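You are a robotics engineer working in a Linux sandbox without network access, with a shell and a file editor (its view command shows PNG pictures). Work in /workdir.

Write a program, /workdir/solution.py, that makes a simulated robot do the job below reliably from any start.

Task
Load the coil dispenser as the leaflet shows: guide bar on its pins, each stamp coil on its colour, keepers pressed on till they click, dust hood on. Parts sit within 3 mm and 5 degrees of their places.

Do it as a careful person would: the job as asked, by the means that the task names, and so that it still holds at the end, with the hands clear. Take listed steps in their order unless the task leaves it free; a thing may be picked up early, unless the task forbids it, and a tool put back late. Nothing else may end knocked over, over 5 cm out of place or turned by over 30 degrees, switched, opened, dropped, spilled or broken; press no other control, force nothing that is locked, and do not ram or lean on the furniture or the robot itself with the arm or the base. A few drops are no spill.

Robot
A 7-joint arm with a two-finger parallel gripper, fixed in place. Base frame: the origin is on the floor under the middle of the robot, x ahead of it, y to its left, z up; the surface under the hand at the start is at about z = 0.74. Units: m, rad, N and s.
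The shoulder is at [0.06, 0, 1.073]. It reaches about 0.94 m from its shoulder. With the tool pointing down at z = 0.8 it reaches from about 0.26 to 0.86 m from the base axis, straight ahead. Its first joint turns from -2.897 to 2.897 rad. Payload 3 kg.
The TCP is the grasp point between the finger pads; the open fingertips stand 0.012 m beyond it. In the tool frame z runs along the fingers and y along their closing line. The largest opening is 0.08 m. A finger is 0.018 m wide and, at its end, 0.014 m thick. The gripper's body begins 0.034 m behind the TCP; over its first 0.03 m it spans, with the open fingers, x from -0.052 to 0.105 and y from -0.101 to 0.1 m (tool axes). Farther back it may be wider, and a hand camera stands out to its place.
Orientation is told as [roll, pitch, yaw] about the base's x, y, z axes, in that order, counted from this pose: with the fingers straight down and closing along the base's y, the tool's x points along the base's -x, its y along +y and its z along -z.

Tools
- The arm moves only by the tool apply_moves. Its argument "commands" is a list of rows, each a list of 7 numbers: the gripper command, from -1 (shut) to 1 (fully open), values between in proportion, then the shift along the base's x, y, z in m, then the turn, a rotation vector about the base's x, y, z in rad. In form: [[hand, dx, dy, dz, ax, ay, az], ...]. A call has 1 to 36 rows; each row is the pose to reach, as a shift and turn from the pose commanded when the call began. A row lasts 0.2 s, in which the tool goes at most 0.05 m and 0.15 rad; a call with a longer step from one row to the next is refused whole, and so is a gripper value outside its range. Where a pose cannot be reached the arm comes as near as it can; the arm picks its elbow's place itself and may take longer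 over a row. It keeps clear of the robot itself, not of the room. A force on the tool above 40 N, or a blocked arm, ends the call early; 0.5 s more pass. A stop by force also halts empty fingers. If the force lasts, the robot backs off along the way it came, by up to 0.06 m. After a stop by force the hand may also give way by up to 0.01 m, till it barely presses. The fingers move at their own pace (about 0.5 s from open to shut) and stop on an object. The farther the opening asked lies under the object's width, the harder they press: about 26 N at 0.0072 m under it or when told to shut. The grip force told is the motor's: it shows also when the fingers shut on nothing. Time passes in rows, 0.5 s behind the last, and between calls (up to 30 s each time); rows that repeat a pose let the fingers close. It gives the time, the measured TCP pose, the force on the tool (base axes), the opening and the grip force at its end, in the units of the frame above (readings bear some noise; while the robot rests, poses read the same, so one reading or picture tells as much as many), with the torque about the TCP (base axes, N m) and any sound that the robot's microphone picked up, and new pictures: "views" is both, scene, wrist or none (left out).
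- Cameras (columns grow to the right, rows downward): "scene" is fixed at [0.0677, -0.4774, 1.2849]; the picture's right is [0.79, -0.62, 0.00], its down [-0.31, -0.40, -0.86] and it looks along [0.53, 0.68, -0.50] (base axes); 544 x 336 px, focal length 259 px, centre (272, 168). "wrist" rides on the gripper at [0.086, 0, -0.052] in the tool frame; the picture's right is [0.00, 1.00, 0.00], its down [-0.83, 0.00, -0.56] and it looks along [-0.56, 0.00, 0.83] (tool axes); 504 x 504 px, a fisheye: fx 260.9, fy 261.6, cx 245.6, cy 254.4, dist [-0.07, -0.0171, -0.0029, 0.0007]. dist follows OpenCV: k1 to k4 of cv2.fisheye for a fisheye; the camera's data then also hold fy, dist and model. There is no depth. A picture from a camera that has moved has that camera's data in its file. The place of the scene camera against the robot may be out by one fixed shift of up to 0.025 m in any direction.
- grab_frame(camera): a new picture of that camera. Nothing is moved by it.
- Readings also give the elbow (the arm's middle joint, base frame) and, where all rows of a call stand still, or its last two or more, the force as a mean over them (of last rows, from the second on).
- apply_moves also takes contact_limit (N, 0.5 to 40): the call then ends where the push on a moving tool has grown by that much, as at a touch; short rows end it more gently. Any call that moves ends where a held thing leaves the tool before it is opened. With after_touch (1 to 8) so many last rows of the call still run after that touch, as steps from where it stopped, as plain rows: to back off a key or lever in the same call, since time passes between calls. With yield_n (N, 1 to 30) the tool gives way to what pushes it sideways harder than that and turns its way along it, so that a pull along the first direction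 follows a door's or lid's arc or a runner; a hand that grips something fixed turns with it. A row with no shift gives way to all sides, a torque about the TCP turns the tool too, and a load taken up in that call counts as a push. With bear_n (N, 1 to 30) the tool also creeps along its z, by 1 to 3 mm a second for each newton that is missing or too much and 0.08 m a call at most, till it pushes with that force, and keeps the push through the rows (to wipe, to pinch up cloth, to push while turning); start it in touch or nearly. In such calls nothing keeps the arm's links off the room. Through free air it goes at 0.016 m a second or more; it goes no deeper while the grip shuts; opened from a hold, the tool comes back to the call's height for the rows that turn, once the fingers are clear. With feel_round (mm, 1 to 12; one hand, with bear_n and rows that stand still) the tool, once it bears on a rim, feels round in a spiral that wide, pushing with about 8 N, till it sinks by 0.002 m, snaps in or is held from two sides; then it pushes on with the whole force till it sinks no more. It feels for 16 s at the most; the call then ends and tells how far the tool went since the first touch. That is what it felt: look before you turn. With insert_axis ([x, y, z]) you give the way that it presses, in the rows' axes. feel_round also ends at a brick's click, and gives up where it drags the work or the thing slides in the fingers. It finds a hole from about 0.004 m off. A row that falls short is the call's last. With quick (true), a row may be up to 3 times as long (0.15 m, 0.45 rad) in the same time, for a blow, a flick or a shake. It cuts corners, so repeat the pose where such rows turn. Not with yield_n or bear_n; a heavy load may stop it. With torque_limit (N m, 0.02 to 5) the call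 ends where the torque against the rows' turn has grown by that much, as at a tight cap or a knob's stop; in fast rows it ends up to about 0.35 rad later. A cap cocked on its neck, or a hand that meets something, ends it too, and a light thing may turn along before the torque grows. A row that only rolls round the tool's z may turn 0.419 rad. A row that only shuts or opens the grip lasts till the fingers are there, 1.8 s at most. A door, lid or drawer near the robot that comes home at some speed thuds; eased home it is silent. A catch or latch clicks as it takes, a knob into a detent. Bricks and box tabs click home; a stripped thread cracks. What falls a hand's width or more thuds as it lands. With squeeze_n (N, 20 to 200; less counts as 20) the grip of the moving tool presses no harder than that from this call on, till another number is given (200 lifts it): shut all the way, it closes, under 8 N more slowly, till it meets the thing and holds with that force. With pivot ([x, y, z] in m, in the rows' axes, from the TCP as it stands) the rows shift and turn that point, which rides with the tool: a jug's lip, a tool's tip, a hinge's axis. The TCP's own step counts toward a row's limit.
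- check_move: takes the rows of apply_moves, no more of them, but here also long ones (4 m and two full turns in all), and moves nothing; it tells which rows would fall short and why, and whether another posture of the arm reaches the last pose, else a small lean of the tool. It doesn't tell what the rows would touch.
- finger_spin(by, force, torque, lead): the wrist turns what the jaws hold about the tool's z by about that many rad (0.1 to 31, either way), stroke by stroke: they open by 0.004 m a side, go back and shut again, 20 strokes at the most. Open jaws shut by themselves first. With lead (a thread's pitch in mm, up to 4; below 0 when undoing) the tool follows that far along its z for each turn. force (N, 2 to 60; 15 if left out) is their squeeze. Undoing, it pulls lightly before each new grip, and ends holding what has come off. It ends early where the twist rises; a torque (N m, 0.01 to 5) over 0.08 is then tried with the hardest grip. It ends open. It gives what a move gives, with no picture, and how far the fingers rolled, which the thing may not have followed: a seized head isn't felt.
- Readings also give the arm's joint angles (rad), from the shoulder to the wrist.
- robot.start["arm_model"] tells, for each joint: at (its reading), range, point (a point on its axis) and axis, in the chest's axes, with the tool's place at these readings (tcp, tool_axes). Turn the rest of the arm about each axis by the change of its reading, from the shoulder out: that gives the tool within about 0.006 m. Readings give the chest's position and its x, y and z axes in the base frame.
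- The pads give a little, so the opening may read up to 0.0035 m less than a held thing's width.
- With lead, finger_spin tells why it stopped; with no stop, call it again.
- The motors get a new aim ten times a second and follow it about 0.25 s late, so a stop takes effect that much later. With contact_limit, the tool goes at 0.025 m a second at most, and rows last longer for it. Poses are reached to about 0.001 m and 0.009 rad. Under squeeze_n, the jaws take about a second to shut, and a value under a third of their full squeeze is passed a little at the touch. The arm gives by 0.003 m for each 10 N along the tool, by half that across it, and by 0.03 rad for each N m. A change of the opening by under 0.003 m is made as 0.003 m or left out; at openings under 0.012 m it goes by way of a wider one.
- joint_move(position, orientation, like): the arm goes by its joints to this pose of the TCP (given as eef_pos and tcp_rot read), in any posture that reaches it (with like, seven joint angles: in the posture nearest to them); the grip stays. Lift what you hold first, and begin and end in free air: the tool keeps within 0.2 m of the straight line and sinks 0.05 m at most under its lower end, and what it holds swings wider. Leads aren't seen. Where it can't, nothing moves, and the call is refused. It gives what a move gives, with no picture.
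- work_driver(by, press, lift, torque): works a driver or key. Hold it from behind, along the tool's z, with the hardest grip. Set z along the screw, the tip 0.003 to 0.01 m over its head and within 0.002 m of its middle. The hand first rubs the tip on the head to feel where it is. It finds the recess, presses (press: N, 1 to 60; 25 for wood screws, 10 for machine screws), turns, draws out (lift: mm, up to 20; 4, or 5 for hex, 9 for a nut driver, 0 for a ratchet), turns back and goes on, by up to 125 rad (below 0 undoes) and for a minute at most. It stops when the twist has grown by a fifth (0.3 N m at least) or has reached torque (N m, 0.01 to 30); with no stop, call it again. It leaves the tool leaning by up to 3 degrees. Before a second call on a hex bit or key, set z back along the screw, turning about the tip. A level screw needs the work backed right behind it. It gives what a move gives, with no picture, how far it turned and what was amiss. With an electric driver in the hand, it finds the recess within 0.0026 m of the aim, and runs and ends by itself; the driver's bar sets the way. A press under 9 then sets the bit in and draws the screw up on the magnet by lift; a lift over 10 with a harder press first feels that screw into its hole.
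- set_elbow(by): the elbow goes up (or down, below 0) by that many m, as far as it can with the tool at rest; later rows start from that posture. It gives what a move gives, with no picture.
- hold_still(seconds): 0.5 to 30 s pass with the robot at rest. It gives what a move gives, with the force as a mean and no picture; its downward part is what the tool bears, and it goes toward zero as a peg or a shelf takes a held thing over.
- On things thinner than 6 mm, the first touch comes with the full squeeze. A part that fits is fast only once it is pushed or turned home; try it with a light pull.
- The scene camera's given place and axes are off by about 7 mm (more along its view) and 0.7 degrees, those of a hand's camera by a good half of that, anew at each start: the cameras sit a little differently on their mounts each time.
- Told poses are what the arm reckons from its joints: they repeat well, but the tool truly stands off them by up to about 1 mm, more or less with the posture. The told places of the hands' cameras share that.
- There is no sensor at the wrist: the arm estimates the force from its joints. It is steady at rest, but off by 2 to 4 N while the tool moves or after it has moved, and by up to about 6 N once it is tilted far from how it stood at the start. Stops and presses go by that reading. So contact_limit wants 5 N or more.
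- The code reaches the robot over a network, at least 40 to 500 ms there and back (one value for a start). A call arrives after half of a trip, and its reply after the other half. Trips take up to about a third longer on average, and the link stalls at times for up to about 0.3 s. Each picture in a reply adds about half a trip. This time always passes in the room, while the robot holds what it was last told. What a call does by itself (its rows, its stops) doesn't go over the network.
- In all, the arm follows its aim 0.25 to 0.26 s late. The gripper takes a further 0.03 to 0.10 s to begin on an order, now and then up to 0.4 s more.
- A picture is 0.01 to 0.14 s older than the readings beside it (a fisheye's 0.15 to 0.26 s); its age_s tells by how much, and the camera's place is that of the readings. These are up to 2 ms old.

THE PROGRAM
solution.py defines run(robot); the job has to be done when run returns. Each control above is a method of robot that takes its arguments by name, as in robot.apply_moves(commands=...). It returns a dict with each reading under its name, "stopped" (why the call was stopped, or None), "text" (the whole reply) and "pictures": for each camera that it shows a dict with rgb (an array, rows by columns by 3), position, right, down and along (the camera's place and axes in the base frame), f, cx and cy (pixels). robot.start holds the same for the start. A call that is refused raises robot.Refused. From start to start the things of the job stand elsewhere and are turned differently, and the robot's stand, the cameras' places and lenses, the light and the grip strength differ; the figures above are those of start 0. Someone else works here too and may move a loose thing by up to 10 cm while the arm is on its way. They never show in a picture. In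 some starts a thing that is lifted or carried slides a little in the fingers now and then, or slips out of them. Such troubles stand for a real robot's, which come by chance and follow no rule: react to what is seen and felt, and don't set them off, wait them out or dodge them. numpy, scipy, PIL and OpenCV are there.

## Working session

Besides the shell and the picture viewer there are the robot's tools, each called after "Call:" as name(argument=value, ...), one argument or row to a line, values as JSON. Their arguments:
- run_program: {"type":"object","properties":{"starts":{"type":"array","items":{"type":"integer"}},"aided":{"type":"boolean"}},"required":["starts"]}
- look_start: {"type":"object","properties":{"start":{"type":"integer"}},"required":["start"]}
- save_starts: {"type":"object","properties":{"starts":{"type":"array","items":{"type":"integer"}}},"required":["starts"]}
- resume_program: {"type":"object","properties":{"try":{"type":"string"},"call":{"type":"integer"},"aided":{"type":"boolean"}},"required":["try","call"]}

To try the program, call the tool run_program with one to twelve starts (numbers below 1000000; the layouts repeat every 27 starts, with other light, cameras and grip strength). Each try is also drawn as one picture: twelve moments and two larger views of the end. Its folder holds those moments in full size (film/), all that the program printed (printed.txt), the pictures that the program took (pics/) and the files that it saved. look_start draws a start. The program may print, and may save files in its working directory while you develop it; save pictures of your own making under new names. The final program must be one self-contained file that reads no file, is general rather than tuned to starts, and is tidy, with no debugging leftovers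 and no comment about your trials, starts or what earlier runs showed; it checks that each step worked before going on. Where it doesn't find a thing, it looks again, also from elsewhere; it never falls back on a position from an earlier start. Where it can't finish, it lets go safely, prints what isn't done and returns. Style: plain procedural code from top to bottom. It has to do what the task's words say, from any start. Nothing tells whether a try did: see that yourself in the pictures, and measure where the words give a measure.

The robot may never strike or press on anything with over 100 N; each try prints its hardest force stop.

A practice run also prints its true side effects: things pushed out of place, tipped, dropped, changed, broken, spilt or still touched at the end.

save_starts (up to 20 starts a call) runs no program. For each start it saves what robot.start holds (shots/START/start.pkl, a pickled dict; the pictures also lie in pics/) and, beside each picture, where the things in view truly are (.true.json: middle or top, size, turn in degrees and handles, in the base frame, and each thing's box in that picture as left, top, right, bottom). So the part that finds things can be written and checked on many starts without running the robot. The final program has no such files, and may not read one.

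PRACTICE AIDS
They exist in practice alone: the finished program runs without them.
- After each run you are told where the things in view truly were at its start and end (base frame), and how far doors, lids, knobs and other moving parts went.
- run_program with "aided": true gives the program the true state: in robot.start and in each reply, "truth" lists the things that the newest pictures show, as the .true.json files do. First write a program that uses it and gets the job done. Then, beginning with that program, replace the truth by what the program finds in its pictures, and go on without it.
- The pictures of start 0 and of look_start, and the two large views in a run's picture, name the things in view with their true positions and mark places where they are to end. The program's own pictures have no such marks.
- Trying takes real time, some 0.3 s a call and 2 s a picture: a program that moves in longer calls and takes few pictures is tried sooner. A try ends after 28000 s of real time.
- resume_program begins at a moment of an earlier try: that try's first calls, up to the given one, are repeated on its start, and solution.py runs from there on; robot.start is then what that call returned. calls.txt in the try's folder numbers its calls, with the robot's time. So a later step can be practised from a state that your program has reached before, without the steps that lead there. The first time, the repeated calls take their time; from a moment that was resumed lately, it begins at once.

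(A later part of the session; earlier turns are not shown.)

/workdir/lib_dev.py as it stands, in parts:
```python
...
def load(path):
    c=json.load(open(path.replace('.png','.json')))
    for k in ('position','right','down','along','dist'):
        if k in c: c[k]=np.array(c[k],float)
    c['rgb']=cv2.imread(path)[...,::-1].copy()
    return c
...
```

View /workdir/v/a.png

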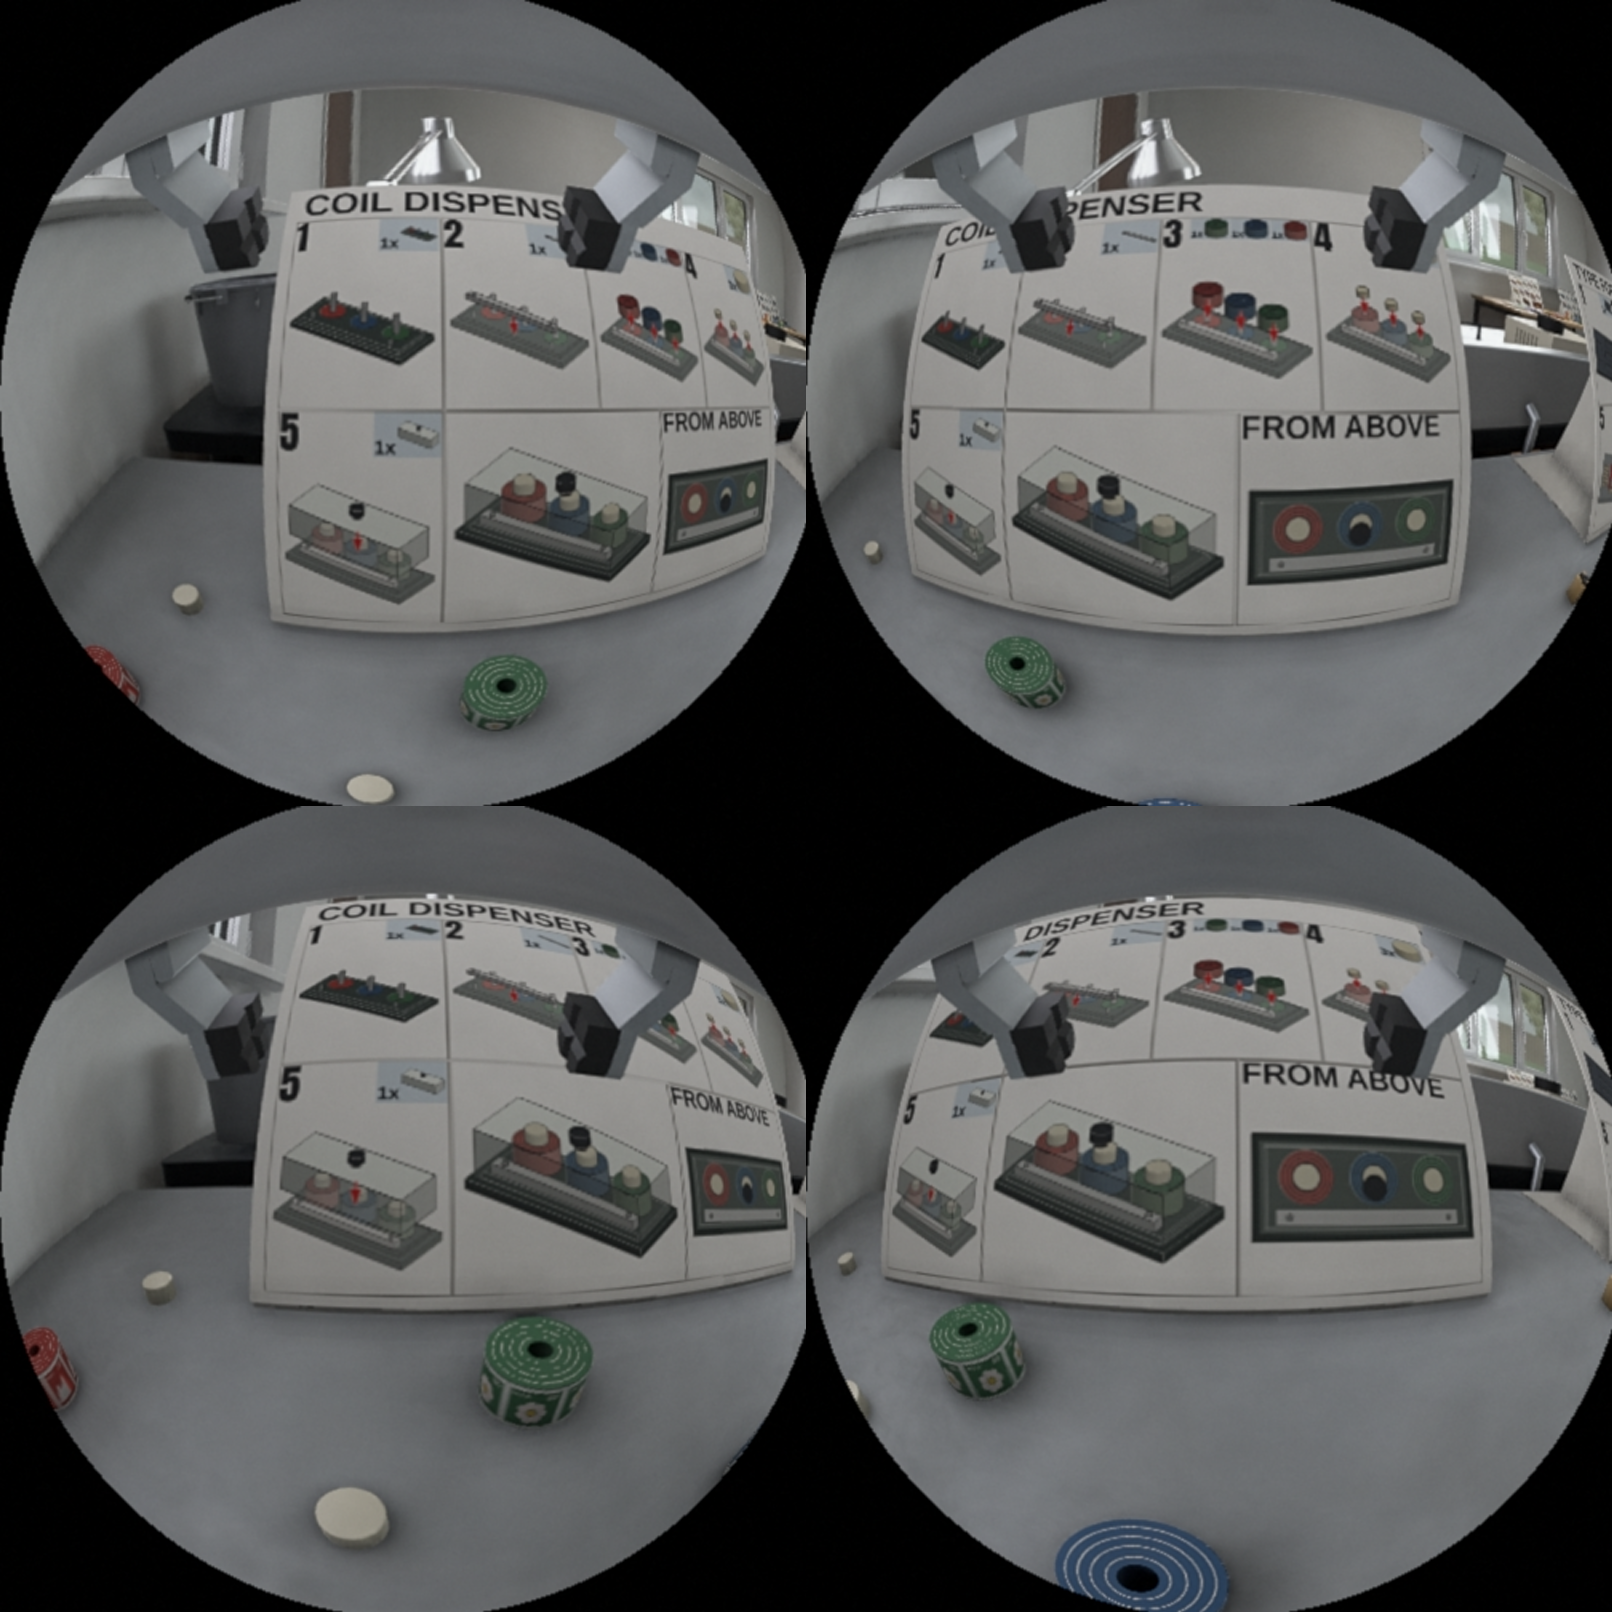

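View /workdir/v/b.png

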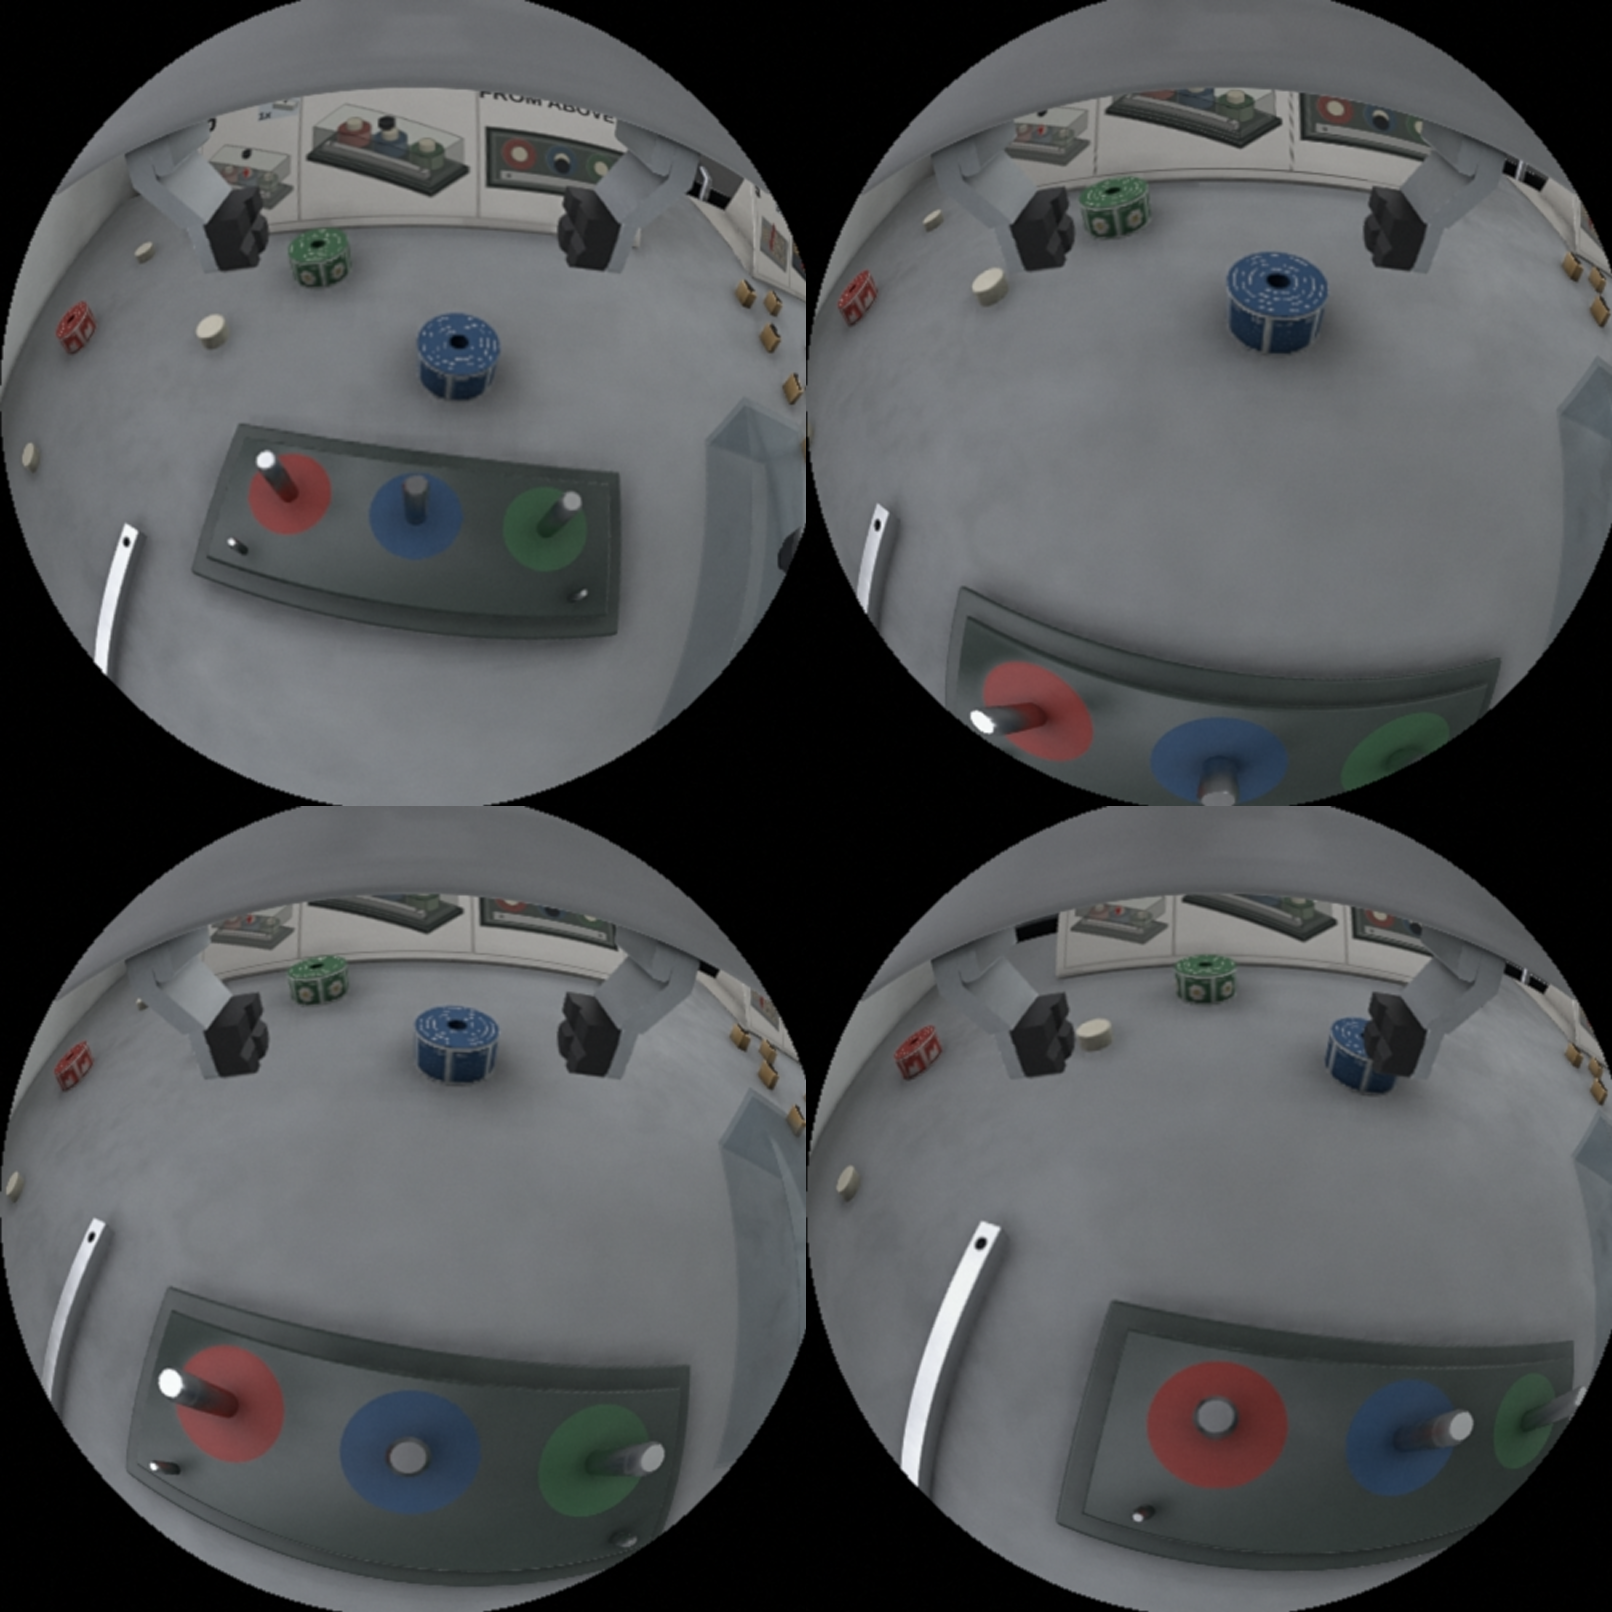

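View /workdir/v/c.png

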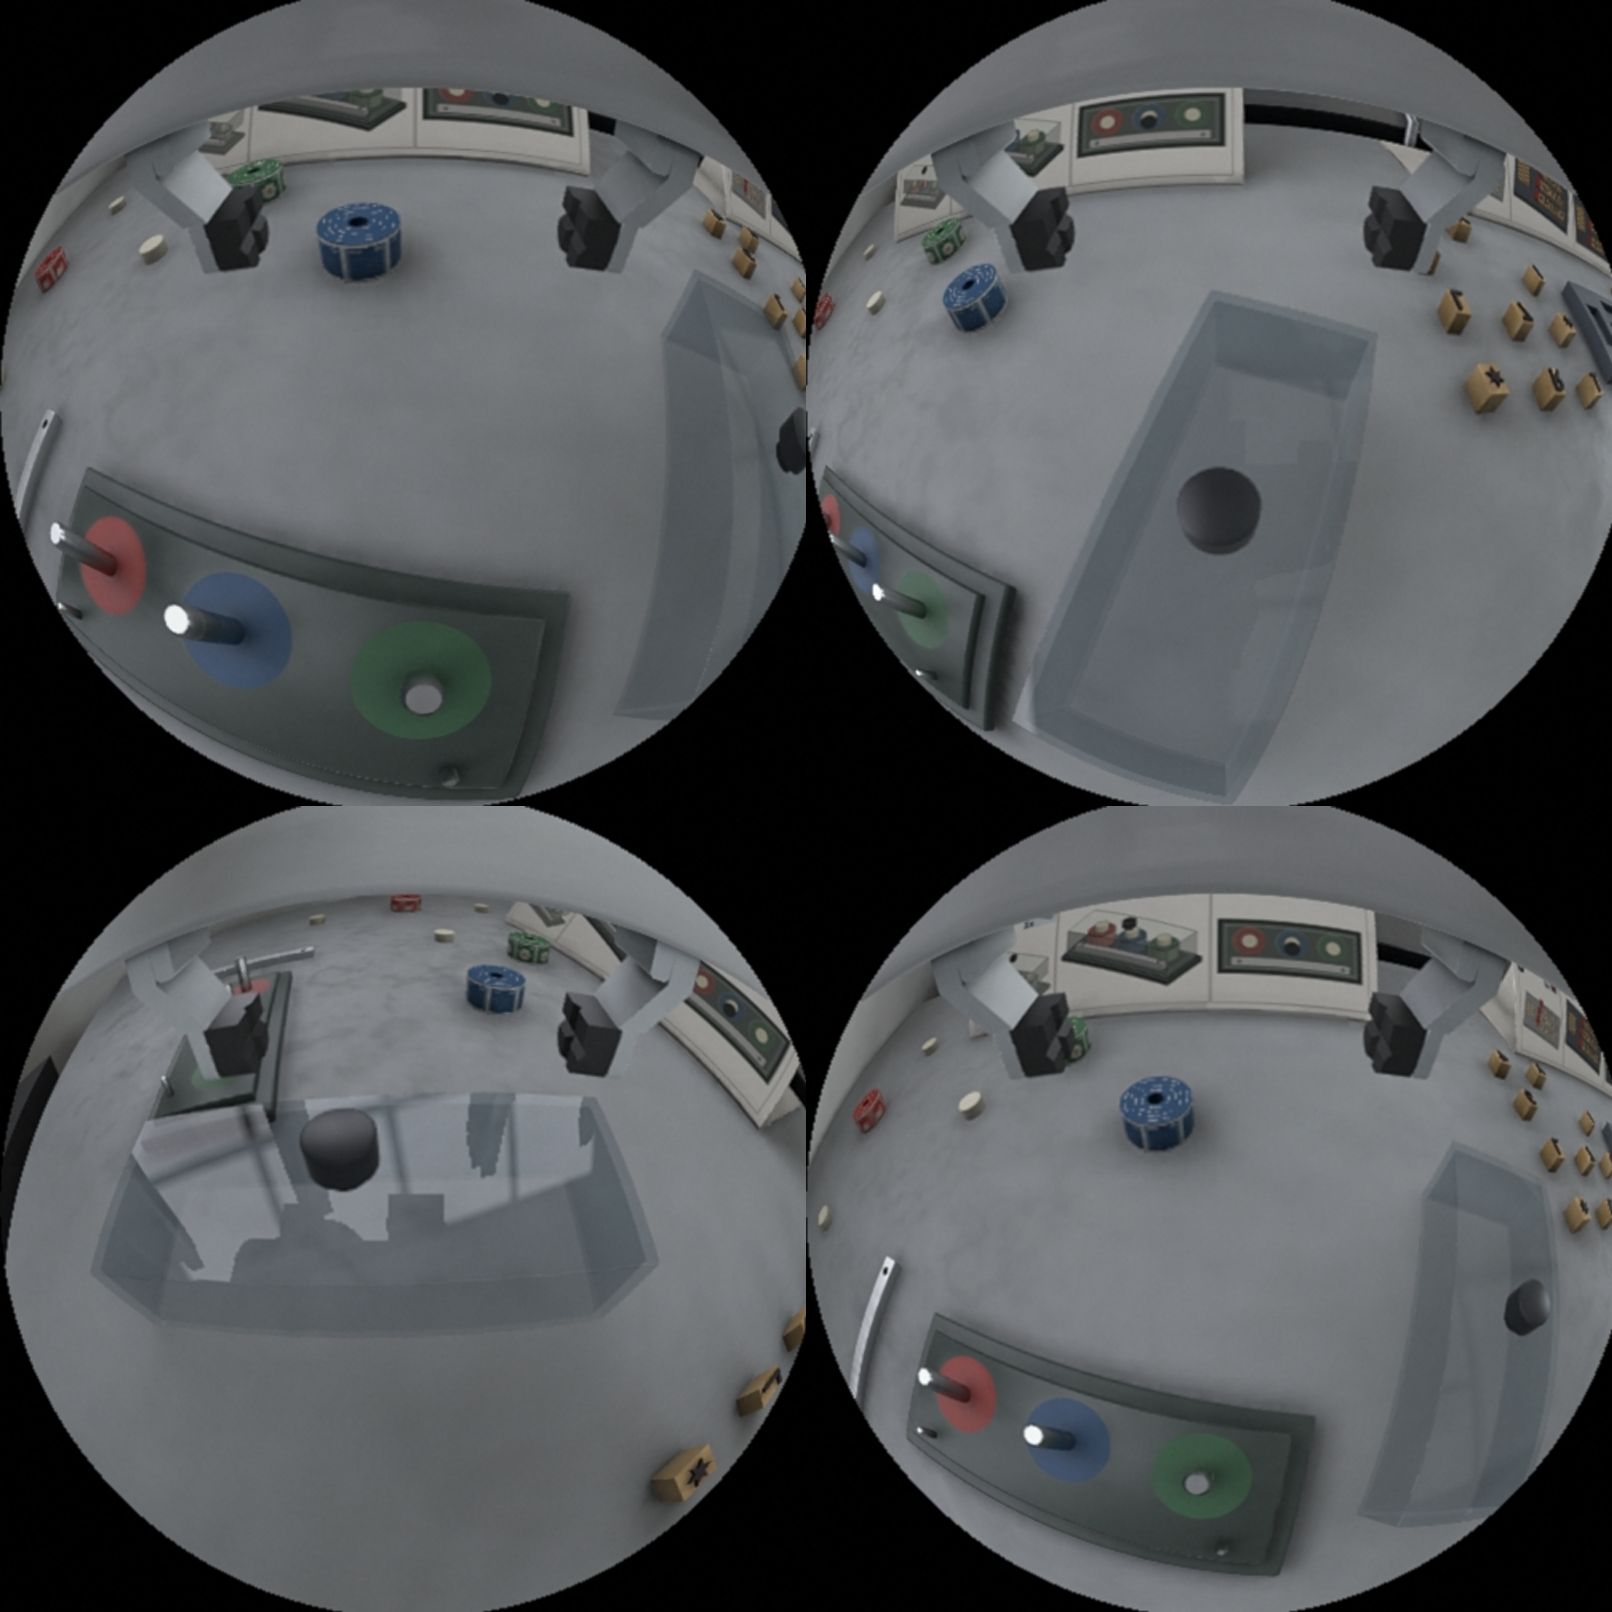

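View /workdir/v/d.png

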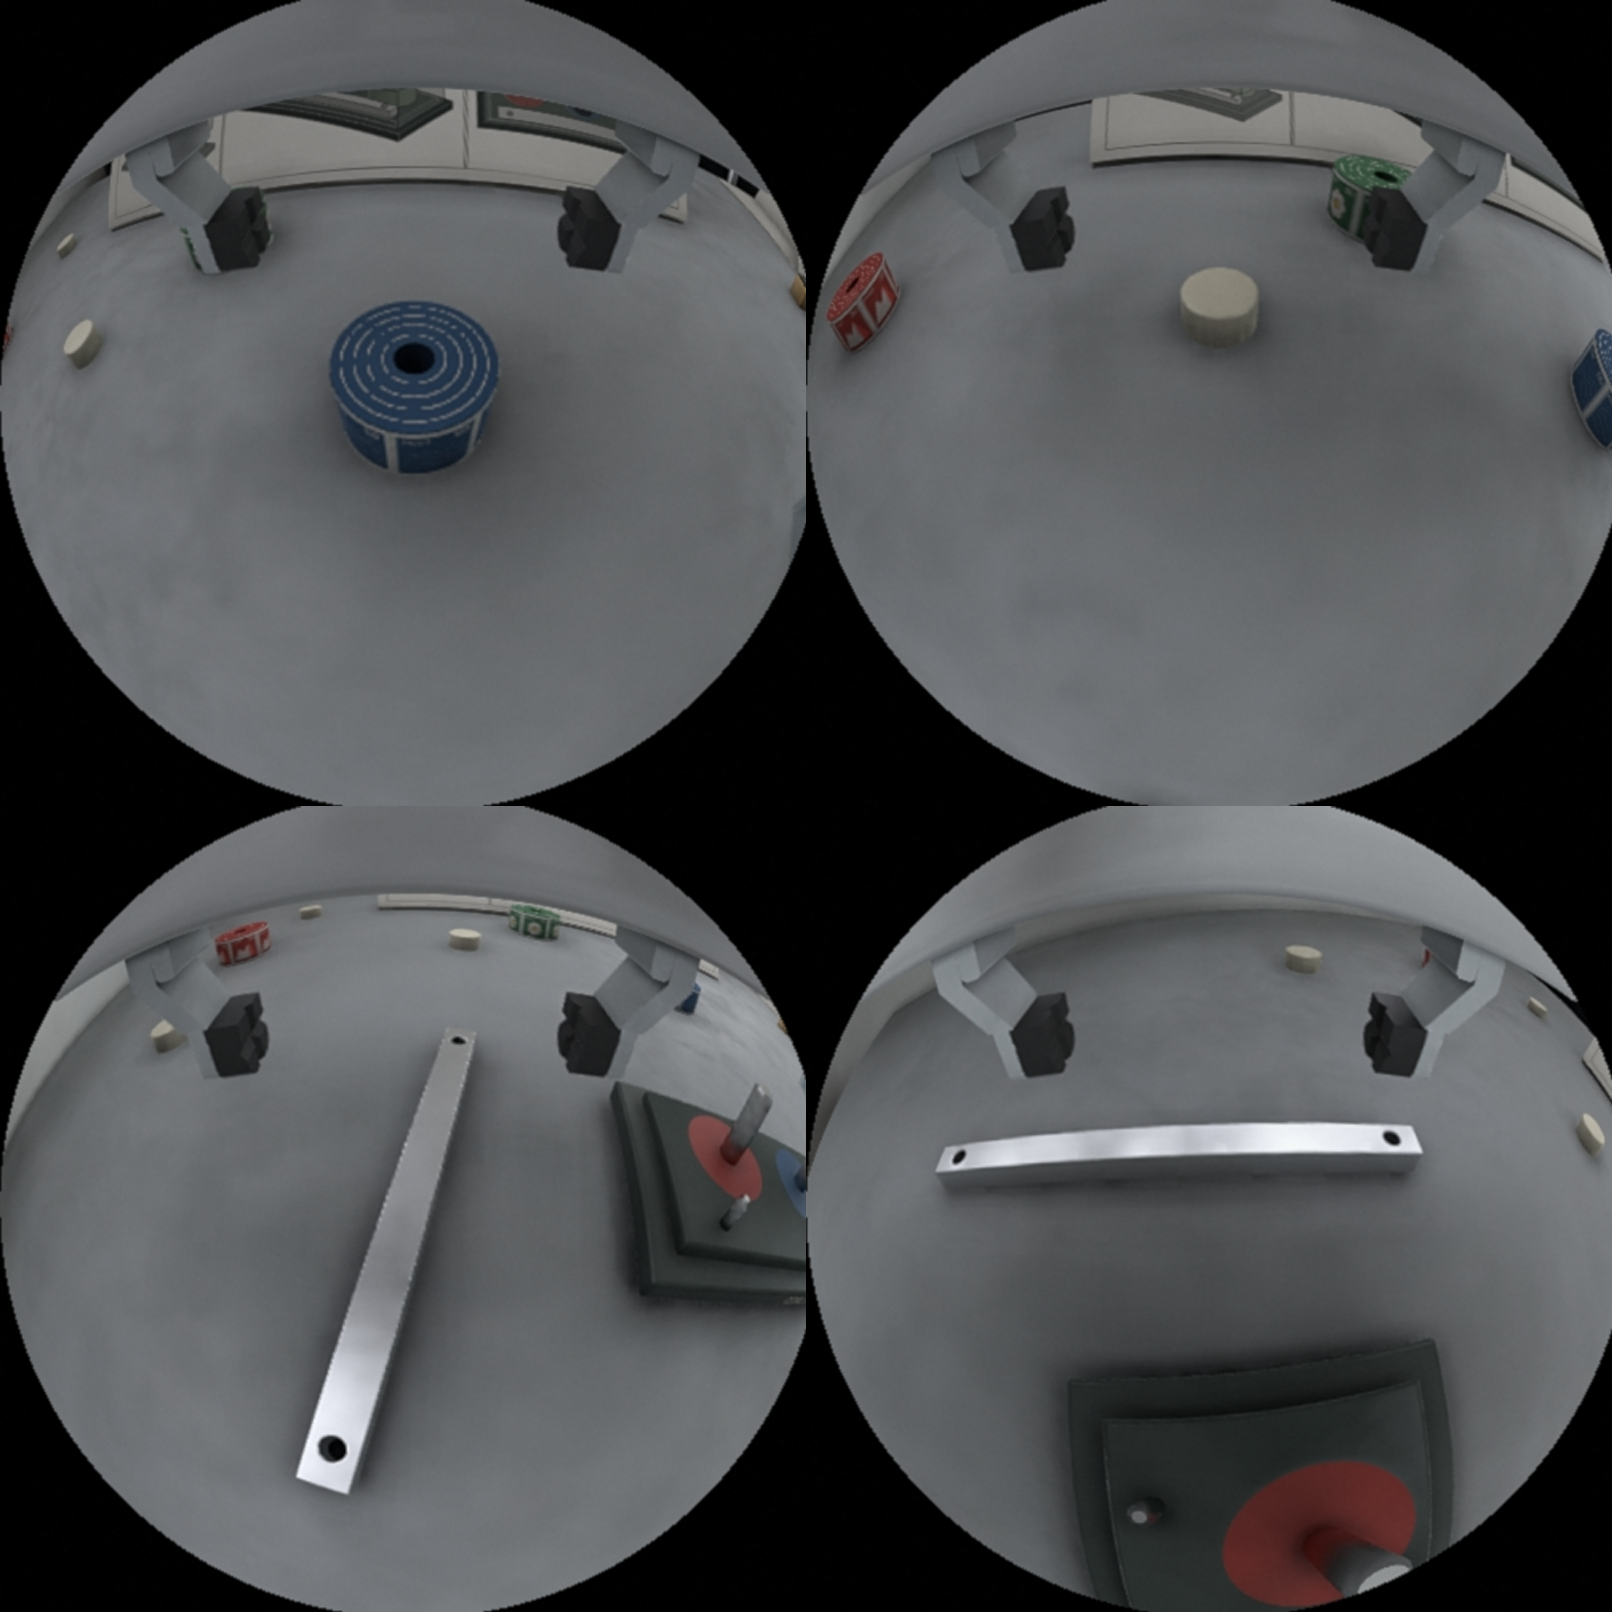

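```bash
cd /workdir; python3 -c "
import pickle,numpy as np
from scipy.spatial.transform import Rotation as Rot
np.set_printoptions(precision=4,suppress=True,linewidth=200)
for s in range(0,27,2):
    d=pickle.load(open(f'shots/{s}/start.pkl','rb')); c=d['pictures']['wrist']
    R=Rot.from_euler('xyz',d['tcp_rot']).as_matrix()@np.diag([-1,1,-1.])
    print(s,R.T@(c['position']-d['eef_pos']),R.T@c['right'],R.T@c['along'],c['f'],c['fy'],c['cx'],c['cy'],c['dist'],c['age_s'],c['rgb'].shape,d['pictures']['scene']['f'],d['pictures']['scene']['rgb'].shape, d['chest position'])
"
cat > solution.py <<'EOF'
import numpy as np, pickle
from scipy.spatial.transform import Rotation as Rot
S = {}
LOG = []
def rot(r): return Rot.from_euler('xyz', r).as_matrix()
def goto(robot, p, R, grip=1.0, views='wrist', hold=2):
    p0, Rc = S['p'], S['R']
    dp = np.array(p) - p0; rv = Rot.from_matrix(R @ Rc.T).as_rotvec()
    n = int(max(1, np.ceil(np.linalg.norm(dp) / 0.04), np.ceil(np.linalg.norm(rv) / 0.13)))
    rows = [[grip, *(dp * k / n), *(rv * k / n)] for k in range(1, n + 1)]
    rows += [rows[-1]] * hold
    r = robot.apply_moves(commands=[[float(v) for v in x] for x in rows], views=views)
    S['p'], S['R'] = np.array(p), R
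    print(np.round(p, 4), 'err mm', np.round(1000 * (np.array(r['eef_pos']) - p), 1), 'mrad', np.round(1000 * Rot.from_matrix(rot(r['tcp_rot']) @ R.T).as_rotvec()), r['stopped'], r['contact_force'], r['joint angles'])
    if views != 'none': LOG.append(r)
    return r
def run(robot):
    S['p'], S['R'] = np.array(robot.start['eef_pos']), rot(robot.start['tcp_rot'])
    LOG.append(robot.start)
    def thing(n, r): return [t for t in r['truth'] if t['name'] == n][0]
    b = np.array(thing('coil dispenser base', robot.start)['centre'])
    r = goto(robot, [b[0] + 0.04, b[1], 0.85], rot([0, 0, 0]))
    p = S['p'].copy()
    for k in range(3): goto(robot, p, S['R'], views='none')
    for k in range(1, 9): goto(robot, p + [0.0003 * k, 0, 0], S['R'], views='none', hold=0)
    p = S['p'].copy()
    for k in range(1, 9): goto(robot, p + [0, 0.0003 * k, 0], S['R'], views='none', hold=0)
    p = S['p'].copy()
    for k in range(1, 9): goto(robot, p, rot([0, 0, 0.002 * k]), views='none', hold=0)
    for k in range(1, 9): goto(robot, p + [0, 0, -0.002 * k], S['R'], views='none', hold=0)
    r = goto(robot, p, rot([0, 0, 0]))
    b = np.array(thing('coil dispenser base', r)['centre'])
    for yaw in (-1.6, -0.8, 0, 0.8, 1.6, 2.4):
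        d = np.array([np.cos(yaw), np.sin(yaw), 0])
        for off, z, pitch in ((0.06, 0.85, 0), (-0.02, 0.835, 0), (0.03, 0.9, 0.3)):
            q = b + d * off; q[2] = z
            goto(robot, q, rot([0, pitch, yaw]))
    pickle.dump(LOG, open('log.pkl', 'wb'))
EOF
```

```text
0 [ 0.0867 -0.0004 -0.052 ] [0.0006 1.     0.    ] [-0.5618  0.0003  0.8273] 260.9 261.6 245.6 254.4 [-0.07   -0.0171 -0.0029  0.0007] 0.191 (504, 504, 3) 259.1 (336, 544, 3) [-0.0, -0.0, 1.0728]
2 [ 0.087  -0.0001 -0.052 ] [0.0006 1.     0.0002] [-0.5614  0.0001  0.8275] 260.9 261.6 245.6 254.4 [-0.07   -0.0171 -0.0029  0.0007] 0.21 (504, 504, 3) 204.1 (336, 544, 3) [-0.0001, 0.0001, 1.0732]
4 [ 0.0862  0.0001 -0.0518] [-0.0009  1.      0.0004] [-0.5621 -0.0009  0.8271] 260.9 261.6 245.6 254.4 [-0.07   -0.0171 -0.0029  0.0007] 0.195 (504, 504, 3) 180.2 (336, 544, 3) [-0.0001, -0.0001, 1.073]
6 [ 0.0865  0.0002 -0.0519] [ 0.0009  1.     -0.0005] [-0.563   0.001   0.8265] 260.9 261.6 245.6 254.4 [-0.07   -0.0171 -0.0029  0.0007] 0.238 (504, 504, 3) 205.1 (336, 544, 3) [0.0002, -0.0001, 1.0731]
8 [ 0.0865 -0.0002 -0.0522] [-0.0011  1.      0.0013] [-0.5619 -0.0017  0.8272] 260.9 261.6 245.6 254.4 [-0.07   -0.0171 -0.0029  0.0007] 0.236 (504, 504, 3) 268.5 (336, 544, 3) [-0.0001, -0.0002, 1.073]
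10 [ 0.0865 -0.0002 -0.0518] [-0.001   1.     -0.0017] [-0.5629  0.0009  0.8266] 260.9 261.6 245.6 254.4 [-0.07   -0.0171 -0.0029  0.0007] 0.181 (504, 504, 3) 220.9 (336, 544, 3) [-0.0, 0.0001, 1.073]
12 [ 0.0866  0.0002 -0.0517] [ 0.0006  1.     -0.0007] [-0.562   0.001   0.8271] 260.9 261.6 245.6 254.4 [-0.07   -0.0171 -0.0029  0.0007] 0.24 (504, 504, 3) 232.9 (336, 544, 3) [-0.0001, 0.0001, 1.0729]
14 [ 0.0868  0.0001 -0.0519] [0.0005 1.     0.0009] [-0.5619 -0.0004  0.8272] 260.9 261.6 245.6 254.4 [-0.07   -0.0171 -0.0029  0.0007] 0.196 (504, 504, 3) 212.0 (336, 544, 3) [0.0, 0.0, 1.0729]
16 [ 0.0863  0.0004 -0.0519] [-0.0001  1.     -0.0005] [-0.5629  0.0003  0.8265] 260.9 261.6 245.6 254.4 [-0.07   -0.0171 -0.0029  0.0007] 0.165 (504, 504, 3) 247.1 (336, 544, 3) [0.0001, -0.0002, 1.0728]
18 [ 0.086  -0.0002 -0.0516] [ 0.0004  1.     -0.0013] [-0.565   0.0013  0.8251] 260.9 261.6 245.6 254.4 [-0.07   -0.0171 -0.0029  0.0007] 0.236 (504, 504, 3) 227.9 (336, 544, 3) [-0.0001, 0.0001, 1.0731]
20 [ 0.0862  0.0003 -0.0518] [ 0.      1.     -0.0001] [-0.563   0.0002  0.8265] 260.9 261.6 245.6 254.4 [-0.07   -0.0171 -0.0029  0.0007] 0.198 (504, 504, 3) 224.1 (336, 544, 3) [-0.0001, -0.0, 1.0731]
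22 [ 0.0865 -0.0003 -0.0521] [ 0.0008  1.     -0.0005] [-0.5618  0.0008  0.8273] 260.9 261.6 245.6 254.4 [-0.07   -0.0171 -0.0029  0.0007] 0.228 (504, 504, 3) 194.9 (336, 544, 3) [-0.0, -0.0, 1.0731]
24 [ 0.086   0.0001 -0.0516] [0.0008 1.     0.0008] [-0.5629 -0.0002  0.8267] 260.9 261.6 245.6 254.4 [-0.07   -0.0171 -0.0029  0.0007] 0.223 (504, 504, 3) 226.7 (336, 544, 3) [-0.0, 0.0002, 1.0732]
26 [ 0.0864  0.0004 -0.0519] [0.0009 1.     0.0007] [-0.5631 -0.0002  0.8264] 260.9 261.6 245.6 254.4 [-0.07   -0.0171 -0.0029  0.0007] 0.186 (504, 504, 3) 234.6 (336, 544, 3) [0.0002, 0.0001, 1.0731]
```

Call:
run_program(
  starts=[17,25],
  aided=true,
)

```text
start 17: the program ran to its end; ended at 80 s after 55 calls; force stops 0; side effects: none; picture: runs/005_start17/film.png
truly, at the start (base frame, m): coil dispenser base middle [0.536, 0.127, 0.766], turned -94.0 degrees; guide bar middle [0.644, 0.164, 0.745], turned -93.0 degrees; dust hood middle [0.6, -0.15, 0.774], turned 66.0 degrees; red stamp coil middle [0.724, 0.182, 0.752], turned -154.0 degrees; blue stamp coil middle [0.712, 0.405, 0.752], turned -143.0 degrees; green stamp coil middle [0.735, 0.295, 0.752], turned 116.0 degrees; coil keeper middle [0.626, 0.335, 0.746], turned 70.0 degrees; coil keeper middle [0.7, 0.017, 0.746], turned -29.0 degrees; coil keeper middle [0.599, 0.269, 0.746], turned 41.0 degrees
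truly, at the end (base frame, m): coil dispenser base middle [0.536, 0.127, 0.766], turned -94.0 degrees; guide bar middle [0.644, 0.164, 0.745], turned -93.0 degrees; dust hood middle [0.6, -0.15, 0.774], turned 66.0 degrees; red stamp coil middle [0.724, 0.182, 0.752], turned -154.0 degrees; blue stamp coil middle [0.712, 0.405, 0.752], turned -143.0 degrees; green stamp coil middle [0.735, 0.295, 0.752], turned 116.0 degrees; coil keeper middle [0.626, 0.335, 0.746], turned 70.0 degrees; coil keeper middle [0.7, 0.017, 0.746], turned -29.0 degrees; coil keeper middle [0.599, 0.269, 0.746], turned 41.0 degrees; dispenser leaflet middle [0.916, -0.002, 0.873], turned -89.0 degrees
44, 0.532, 0.276]
[0.5342 0.067  0.85  ] err mm [ 0.2 -0.3  0.5] mrad [3. 2. 1.] None [0.7, -0.4, 0.7] [0.365, 0.216, -0.211, 2.47, 0.108, 0.466, 1.658]
[0.5366 0.147  0.835 ] err mm [-0.1  0.4 -0.1] mrad [0. 4. 1.] None [0.3, -0.4, 0.1] [0.471, 0.297, -0.159, 2.398, 0.108, 0.456, 1.82]
[0.5351 0.097  0.9   ] err mm [-0.   0.4 -0.3] mrad [-3. -2.  4.] None [-0.1, 0.8, 0.6] [0.222, 0.099, -0.065, 2.457, 0.548, 0.599, 1.295]
[0.5778 0.084  0.85  ] err mm [-0.5 -0.3 -0.2] mrad [-2.  2. -1.] None [-0.1, 0.2, 0.3] [0.265, 0.309, -0.099, 2.313, 0.056, 0.524, 0.925]
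[0.5221 0.1413 0.835 ] err mm [ 0.   0.2 -0.3] mrad [-2.  2. -3.] None [1.0, -0.6, 0.9] [0.37, 0.262, -0.066, 2.452, 0.037, 0.431, 1.073]
[0.5569 0.1055 0.9   ] err mm [-0.4  0.   0.6] mrad [ 3. -3.  3.] None [-0.2, 0.5, 0.8] [0.159, 0.225, -0.014, 2.231, 0.321, 0.888, 0.714]
[0.596 0.127 0.85 ] err mm [-0.   0.2  0.3] mrad [-2.  0. -4.] None [-0.1, -0.2, 0.3] [0.211, 0.363, 0.021, 2.22, -0.017, 0.559, 0.25]
[0.516 0.127 0.835] err mm [-0.2 -0.4  0.1] mrad [-2.  0. -4.] None [0.9, 1.4, 0.4] [0.237, 0.239, 0.031, 2.489, -0.021, 0.414, 0.29]
[0.566 0.127 0.9  ] err mm [-0.3 -0.4  0.4] mrad [ 0. -3.  0.] None [-0.2, 0.7, 0.6] [0.178, 0.309, 0.049, 2.086, 0.061, 1.038, 0.188]
[0.5778 0.17   0.85  ] err mm [-0.4 -0.5  0.5] mrad [ 2.  2. -3.] None [0.0, 0.3, 0.8] [0.155, 0.354, 0.155, 2.241, -0.096, 0.555, -0.415]
[0.5221 0.1127 0.835 ] err mm [ 0.2 -0.6  0.2] mrad [ 2.  2. -3.] None [0.1, 0.7, 0.4] [0.082, 0.248, 0.143, 2.477, -0.077, 0.422, -0.506]
[0.5569 0.1485 0.9   ] err mm [-0.6 -0.2  0.1] mrad [-2. -2. -0.] None [-1.0, 1.0, 0.0] [0.204, 0.293, 0.129, 2.117, -0.204, 1.014, -0.333]
[0.5342 0.187  0.85  ] err mm [-0.4 -0.3  0.6] mrad [-2. -4. -1.] None [0.5, 1.1, -0.1] [0.079, 0.286, 0.281, 2.367, -0.169, 0.503, -1.101]
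[0.5366 0.107  0.835 ] err mm [-0.4 -0.3  0. ] mrad [-2. -2. -1.] None [-0.4, 1.2, 1.1] [-0.04, 0.278, 0.241, 2.438, -0.161, 0.436, -1.262]
[0.5351 0.157  0.9   ] err mm [ 0.3 -0.6  0.4] mrad [2. 0. 2.] None [0.6, 0.5, -0.4] [0.185, 0.187, 0.201, 2.302, -0.443, 0.815, -0.887]
[0.4918 0.1675 0.85  ] err mm [-0.6 -0.4 -0.2] mrad [-1. -1.  0.] None [0.4, 1.2, 1.1] [-0.01, 0.19, 0.358, 2.525, -0.157, 0.442, -1.916]
[0.5507 0.1135 0.835 ] err mm [-0.1  0.1 -0.1] mrad [ 1. -2. -2.] None [-0.7, 0.8, 0.2] [-0.086, 0.316, 0.29, 2.382, -0.201, 0.464, -2.028]
[0.5139 0.1473 0.9   ] err mm [ 0.  -0.4  0.1] mrad [ 0. -0. -2.] None [0.3, 0.0, -0.9] [0.131, 0.061, 0.201, 2.531, -0.623, 0.485, -1.522]

start 25: the program ran to its end; ended at 78 s after 55 calls; force stops 0; side effects: none; picture: runs/005_start25/film.png
truly, at the start (base frame, m): coil dispenser base middle [0.515, -0.052, 0.766], turned 72.0 degrees; guide bar middle [0.777, 0.06, 0.745], turned -80.0 degrees; dust hood middle [0.703, -0.25, 0.774], turned 12.0 degrees; red stamp coil middle [0.605, 0.169, 0.752], turned -135.0 degrees; blue stamp coil middle [0.706, 0.184, 0.752], turned 55.0 degrees; green stamp coil middle [0.576, 0.319, 0.752], turned -180.0 degrees; coil keeper middle [0.648, -0.148, 0.746], turned 31.0 degrees; coil keeper middle [0.725, 0.323, 0.746], turned 115.0 degrees; coil keeper middle [0.574, 0.09, 0.746], turned -142.0 degrees
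truly, at the end (base frame, m): coil dispenser base middle [0.515, -0.052, 0.766], turned 72.0 degrees; guide bar middle [0.777, 0.06, 0.745], turned -80.0 degrees; dust hood middle [0.703, -0.25, 0.774], turned 12.0 degrees; red stamp coil middle [0.605, 0.169, 0.752], turned -135.0 degrees; blue stamp coil middle [0.706, 0.184, 0.752], turned 55.0 degrees; green stamp coil middle [0.576, 0.319, 0.752], turned -180.0 degrees; coil keeper middle [0.648, -0.148, 0.746], turned 31.0 degrees; coil keeper middle [0.725, 0.323, 0.746], turned 115.0 degrees; coil keeper middle [0.574, 0.09, 0.746], turned -142.0 degrees; star type middle [0.605, -0.38, 0.752], turned -86.0 degrees; letter l type middle [0.665, -0.38, 0.752], turned 88.0 degrees; dispenser leaflet middle [0.934, -0.03, 0.873], turned -90.0 degrees; figure nine type middle [0.725, -0.38, 0.752], turned -85.0 degrees
 -0.4  0.2] mrad [-2. -3.  1.] None [-0.1, 0.6, -1.0] [0.22, 0.206, -0.435, 2.51, 0.199, 0.447, 1.215]
[ 0.5156 -0.032   0.835 ] err mm [ 0.3  0.3 -0.4] mrad [-2. -3.  1.] None [0.0, 0.8, -0.2] [0.333, 0.225, -0.368, 2.539, 0.206, 0.394, 1.382]
[ 0.5141 -0.082   0.9   ] err mm [-0.6 -0.   0.3] mrad [-0. -5.  2.] None [2.5, 1.4, 1.5] [0.117, 0.079, -0.361, 2.464, 0.496, 0.728, 0.96]
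[ 0.5568 -0.095   0.85  ] err mm [ 0.2 -0.4 -0.3] mrad [ 3. -3. -1.] None [0.9, 0.0, 1.4] [0.141, 0.283, -0.312, 2.377, 0.187, 0.499, 0.478]
[ 0.5011 -0.0377  0.835 ] err mm [-0.1  0.1  0.1] mrad [ 3. -3. -1.] None [0.1, 0.4, 0.6] [0.234, 0.188, -0.293, 2.587, 0.155, 0.375, 0.604]
[ 0.5359 -0.0735  0.9   ] err mm [-0.1 -0.1  0.1] mrad [0. 3. 2.] None [1.2, 0.0, 1.2] [0.098, 0.202, -0.304, 2.262, 0.276, 0.958, 0.401]
[ 0.575 -0.052  0.85 ] err mm [ 0.2 -0.4 -0.1] mrad [0. 2. 0.] None [0.3, 0.2, 1.3] [0.147, 0.302, -0.236, 2.335, 0.141, 0.518, -0.201]
[ 0.495 -0.052  0.835] err mm [ 0.  -0.3 -0.2] mrad [ 0.  2. -2.] None [0.4, 0.1, -0.2] [0.15, 0.176, -0.248, 2.601, 0.12, 0.374, -0.206]
[ 0.545 -0.052  0.9  ] err mm [-0.4 -0.4  0.1] mrad [ 0.  2. -2.] None [1.5, 0.1, -0.2] [0.164, 0.237, -0.267, 2.204, 0.037, 1.009, -0.127]
[ 0.5568 -0.009   0.85  ] err mm [ 0.2 -0.1  0.2] mrad [0. 0. 1.] None [-0.2, 0.0, 0.4] [0.099, 0.25, -0.11, 2.41, 0.061, 0.483, -0.864]
[ 0.5011 -0.0663  0.835 ] err mm [ 0.  -0.7  0.3] mrad [ 1. -1.  1.] None [1.0, 0.5, 1.2] [0.007, 0.187, -0.145, 2.576, 0.077, 0.38, -1.007]
[ 0.5359 -0.0305  0.9   ] err mm [ 0.1 -0.2  0.4] mrad [-3. -1. -1.] None [-0.8, -0.7, -0.1] [0.182, 0.168, -0.183, 2.316, -0.241, 0.887, -0.627]
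[0.5132 0.008  0.85  ] err mm [ 0.1 -1.  -0.2] mrad [-5. -2.  0.] None [1.1, 0.4, 0.4] [0.056, 0.157, -0.037, 2.557, 0.003, 0.426, -1.585]
[ 0.5156 -0.072   0.835 ] err mm [-0.6 -0.7 -0.1] mrad [-2.  2. -0.] None [0.9, -0.4, -0.4] [-0.073, 0.216, -0.077, 2.527, 0.038, 0.4, -1.787]
[ 0.5141 -0.022   0.9   ] err mm [-0.3 -1.   0.3] mrad [-2. -3. -2.] None [-2.2, -0.7, 0.3] [0.166, 0.037, -0.159, 2.531, -0.518, 0.63, -1.159]
[ 0.4708 -0.0115  0.85  ] err mm [-0.1 -0.3 -0.1] mrad [ 3. -3.  0.] None [-0.5, 0.0, -0.3] [0.072, 0.066, -0.098, 2.695, 0.028, 0.379, -2.45]
[ 0.5297 -0.0655  0.835 ] err mm [-0.3 -0.4  0. ] mrad [ 3. -3.  0.] None [0.6, -0.5, -0.4] [0.035, 0.244, -0.161, 2.485, 0.106, 0.415, -2.616]
[ 0.4929 -0.0317  0.9   ] err mm [-0.2 -0.1  0.1] mrad [-1. -4.  1.] None [-0.7, 0.4, 0.4] [0.211, -0.059, -0.328, 2.719, -0.71, 0.297, -1.855]
```

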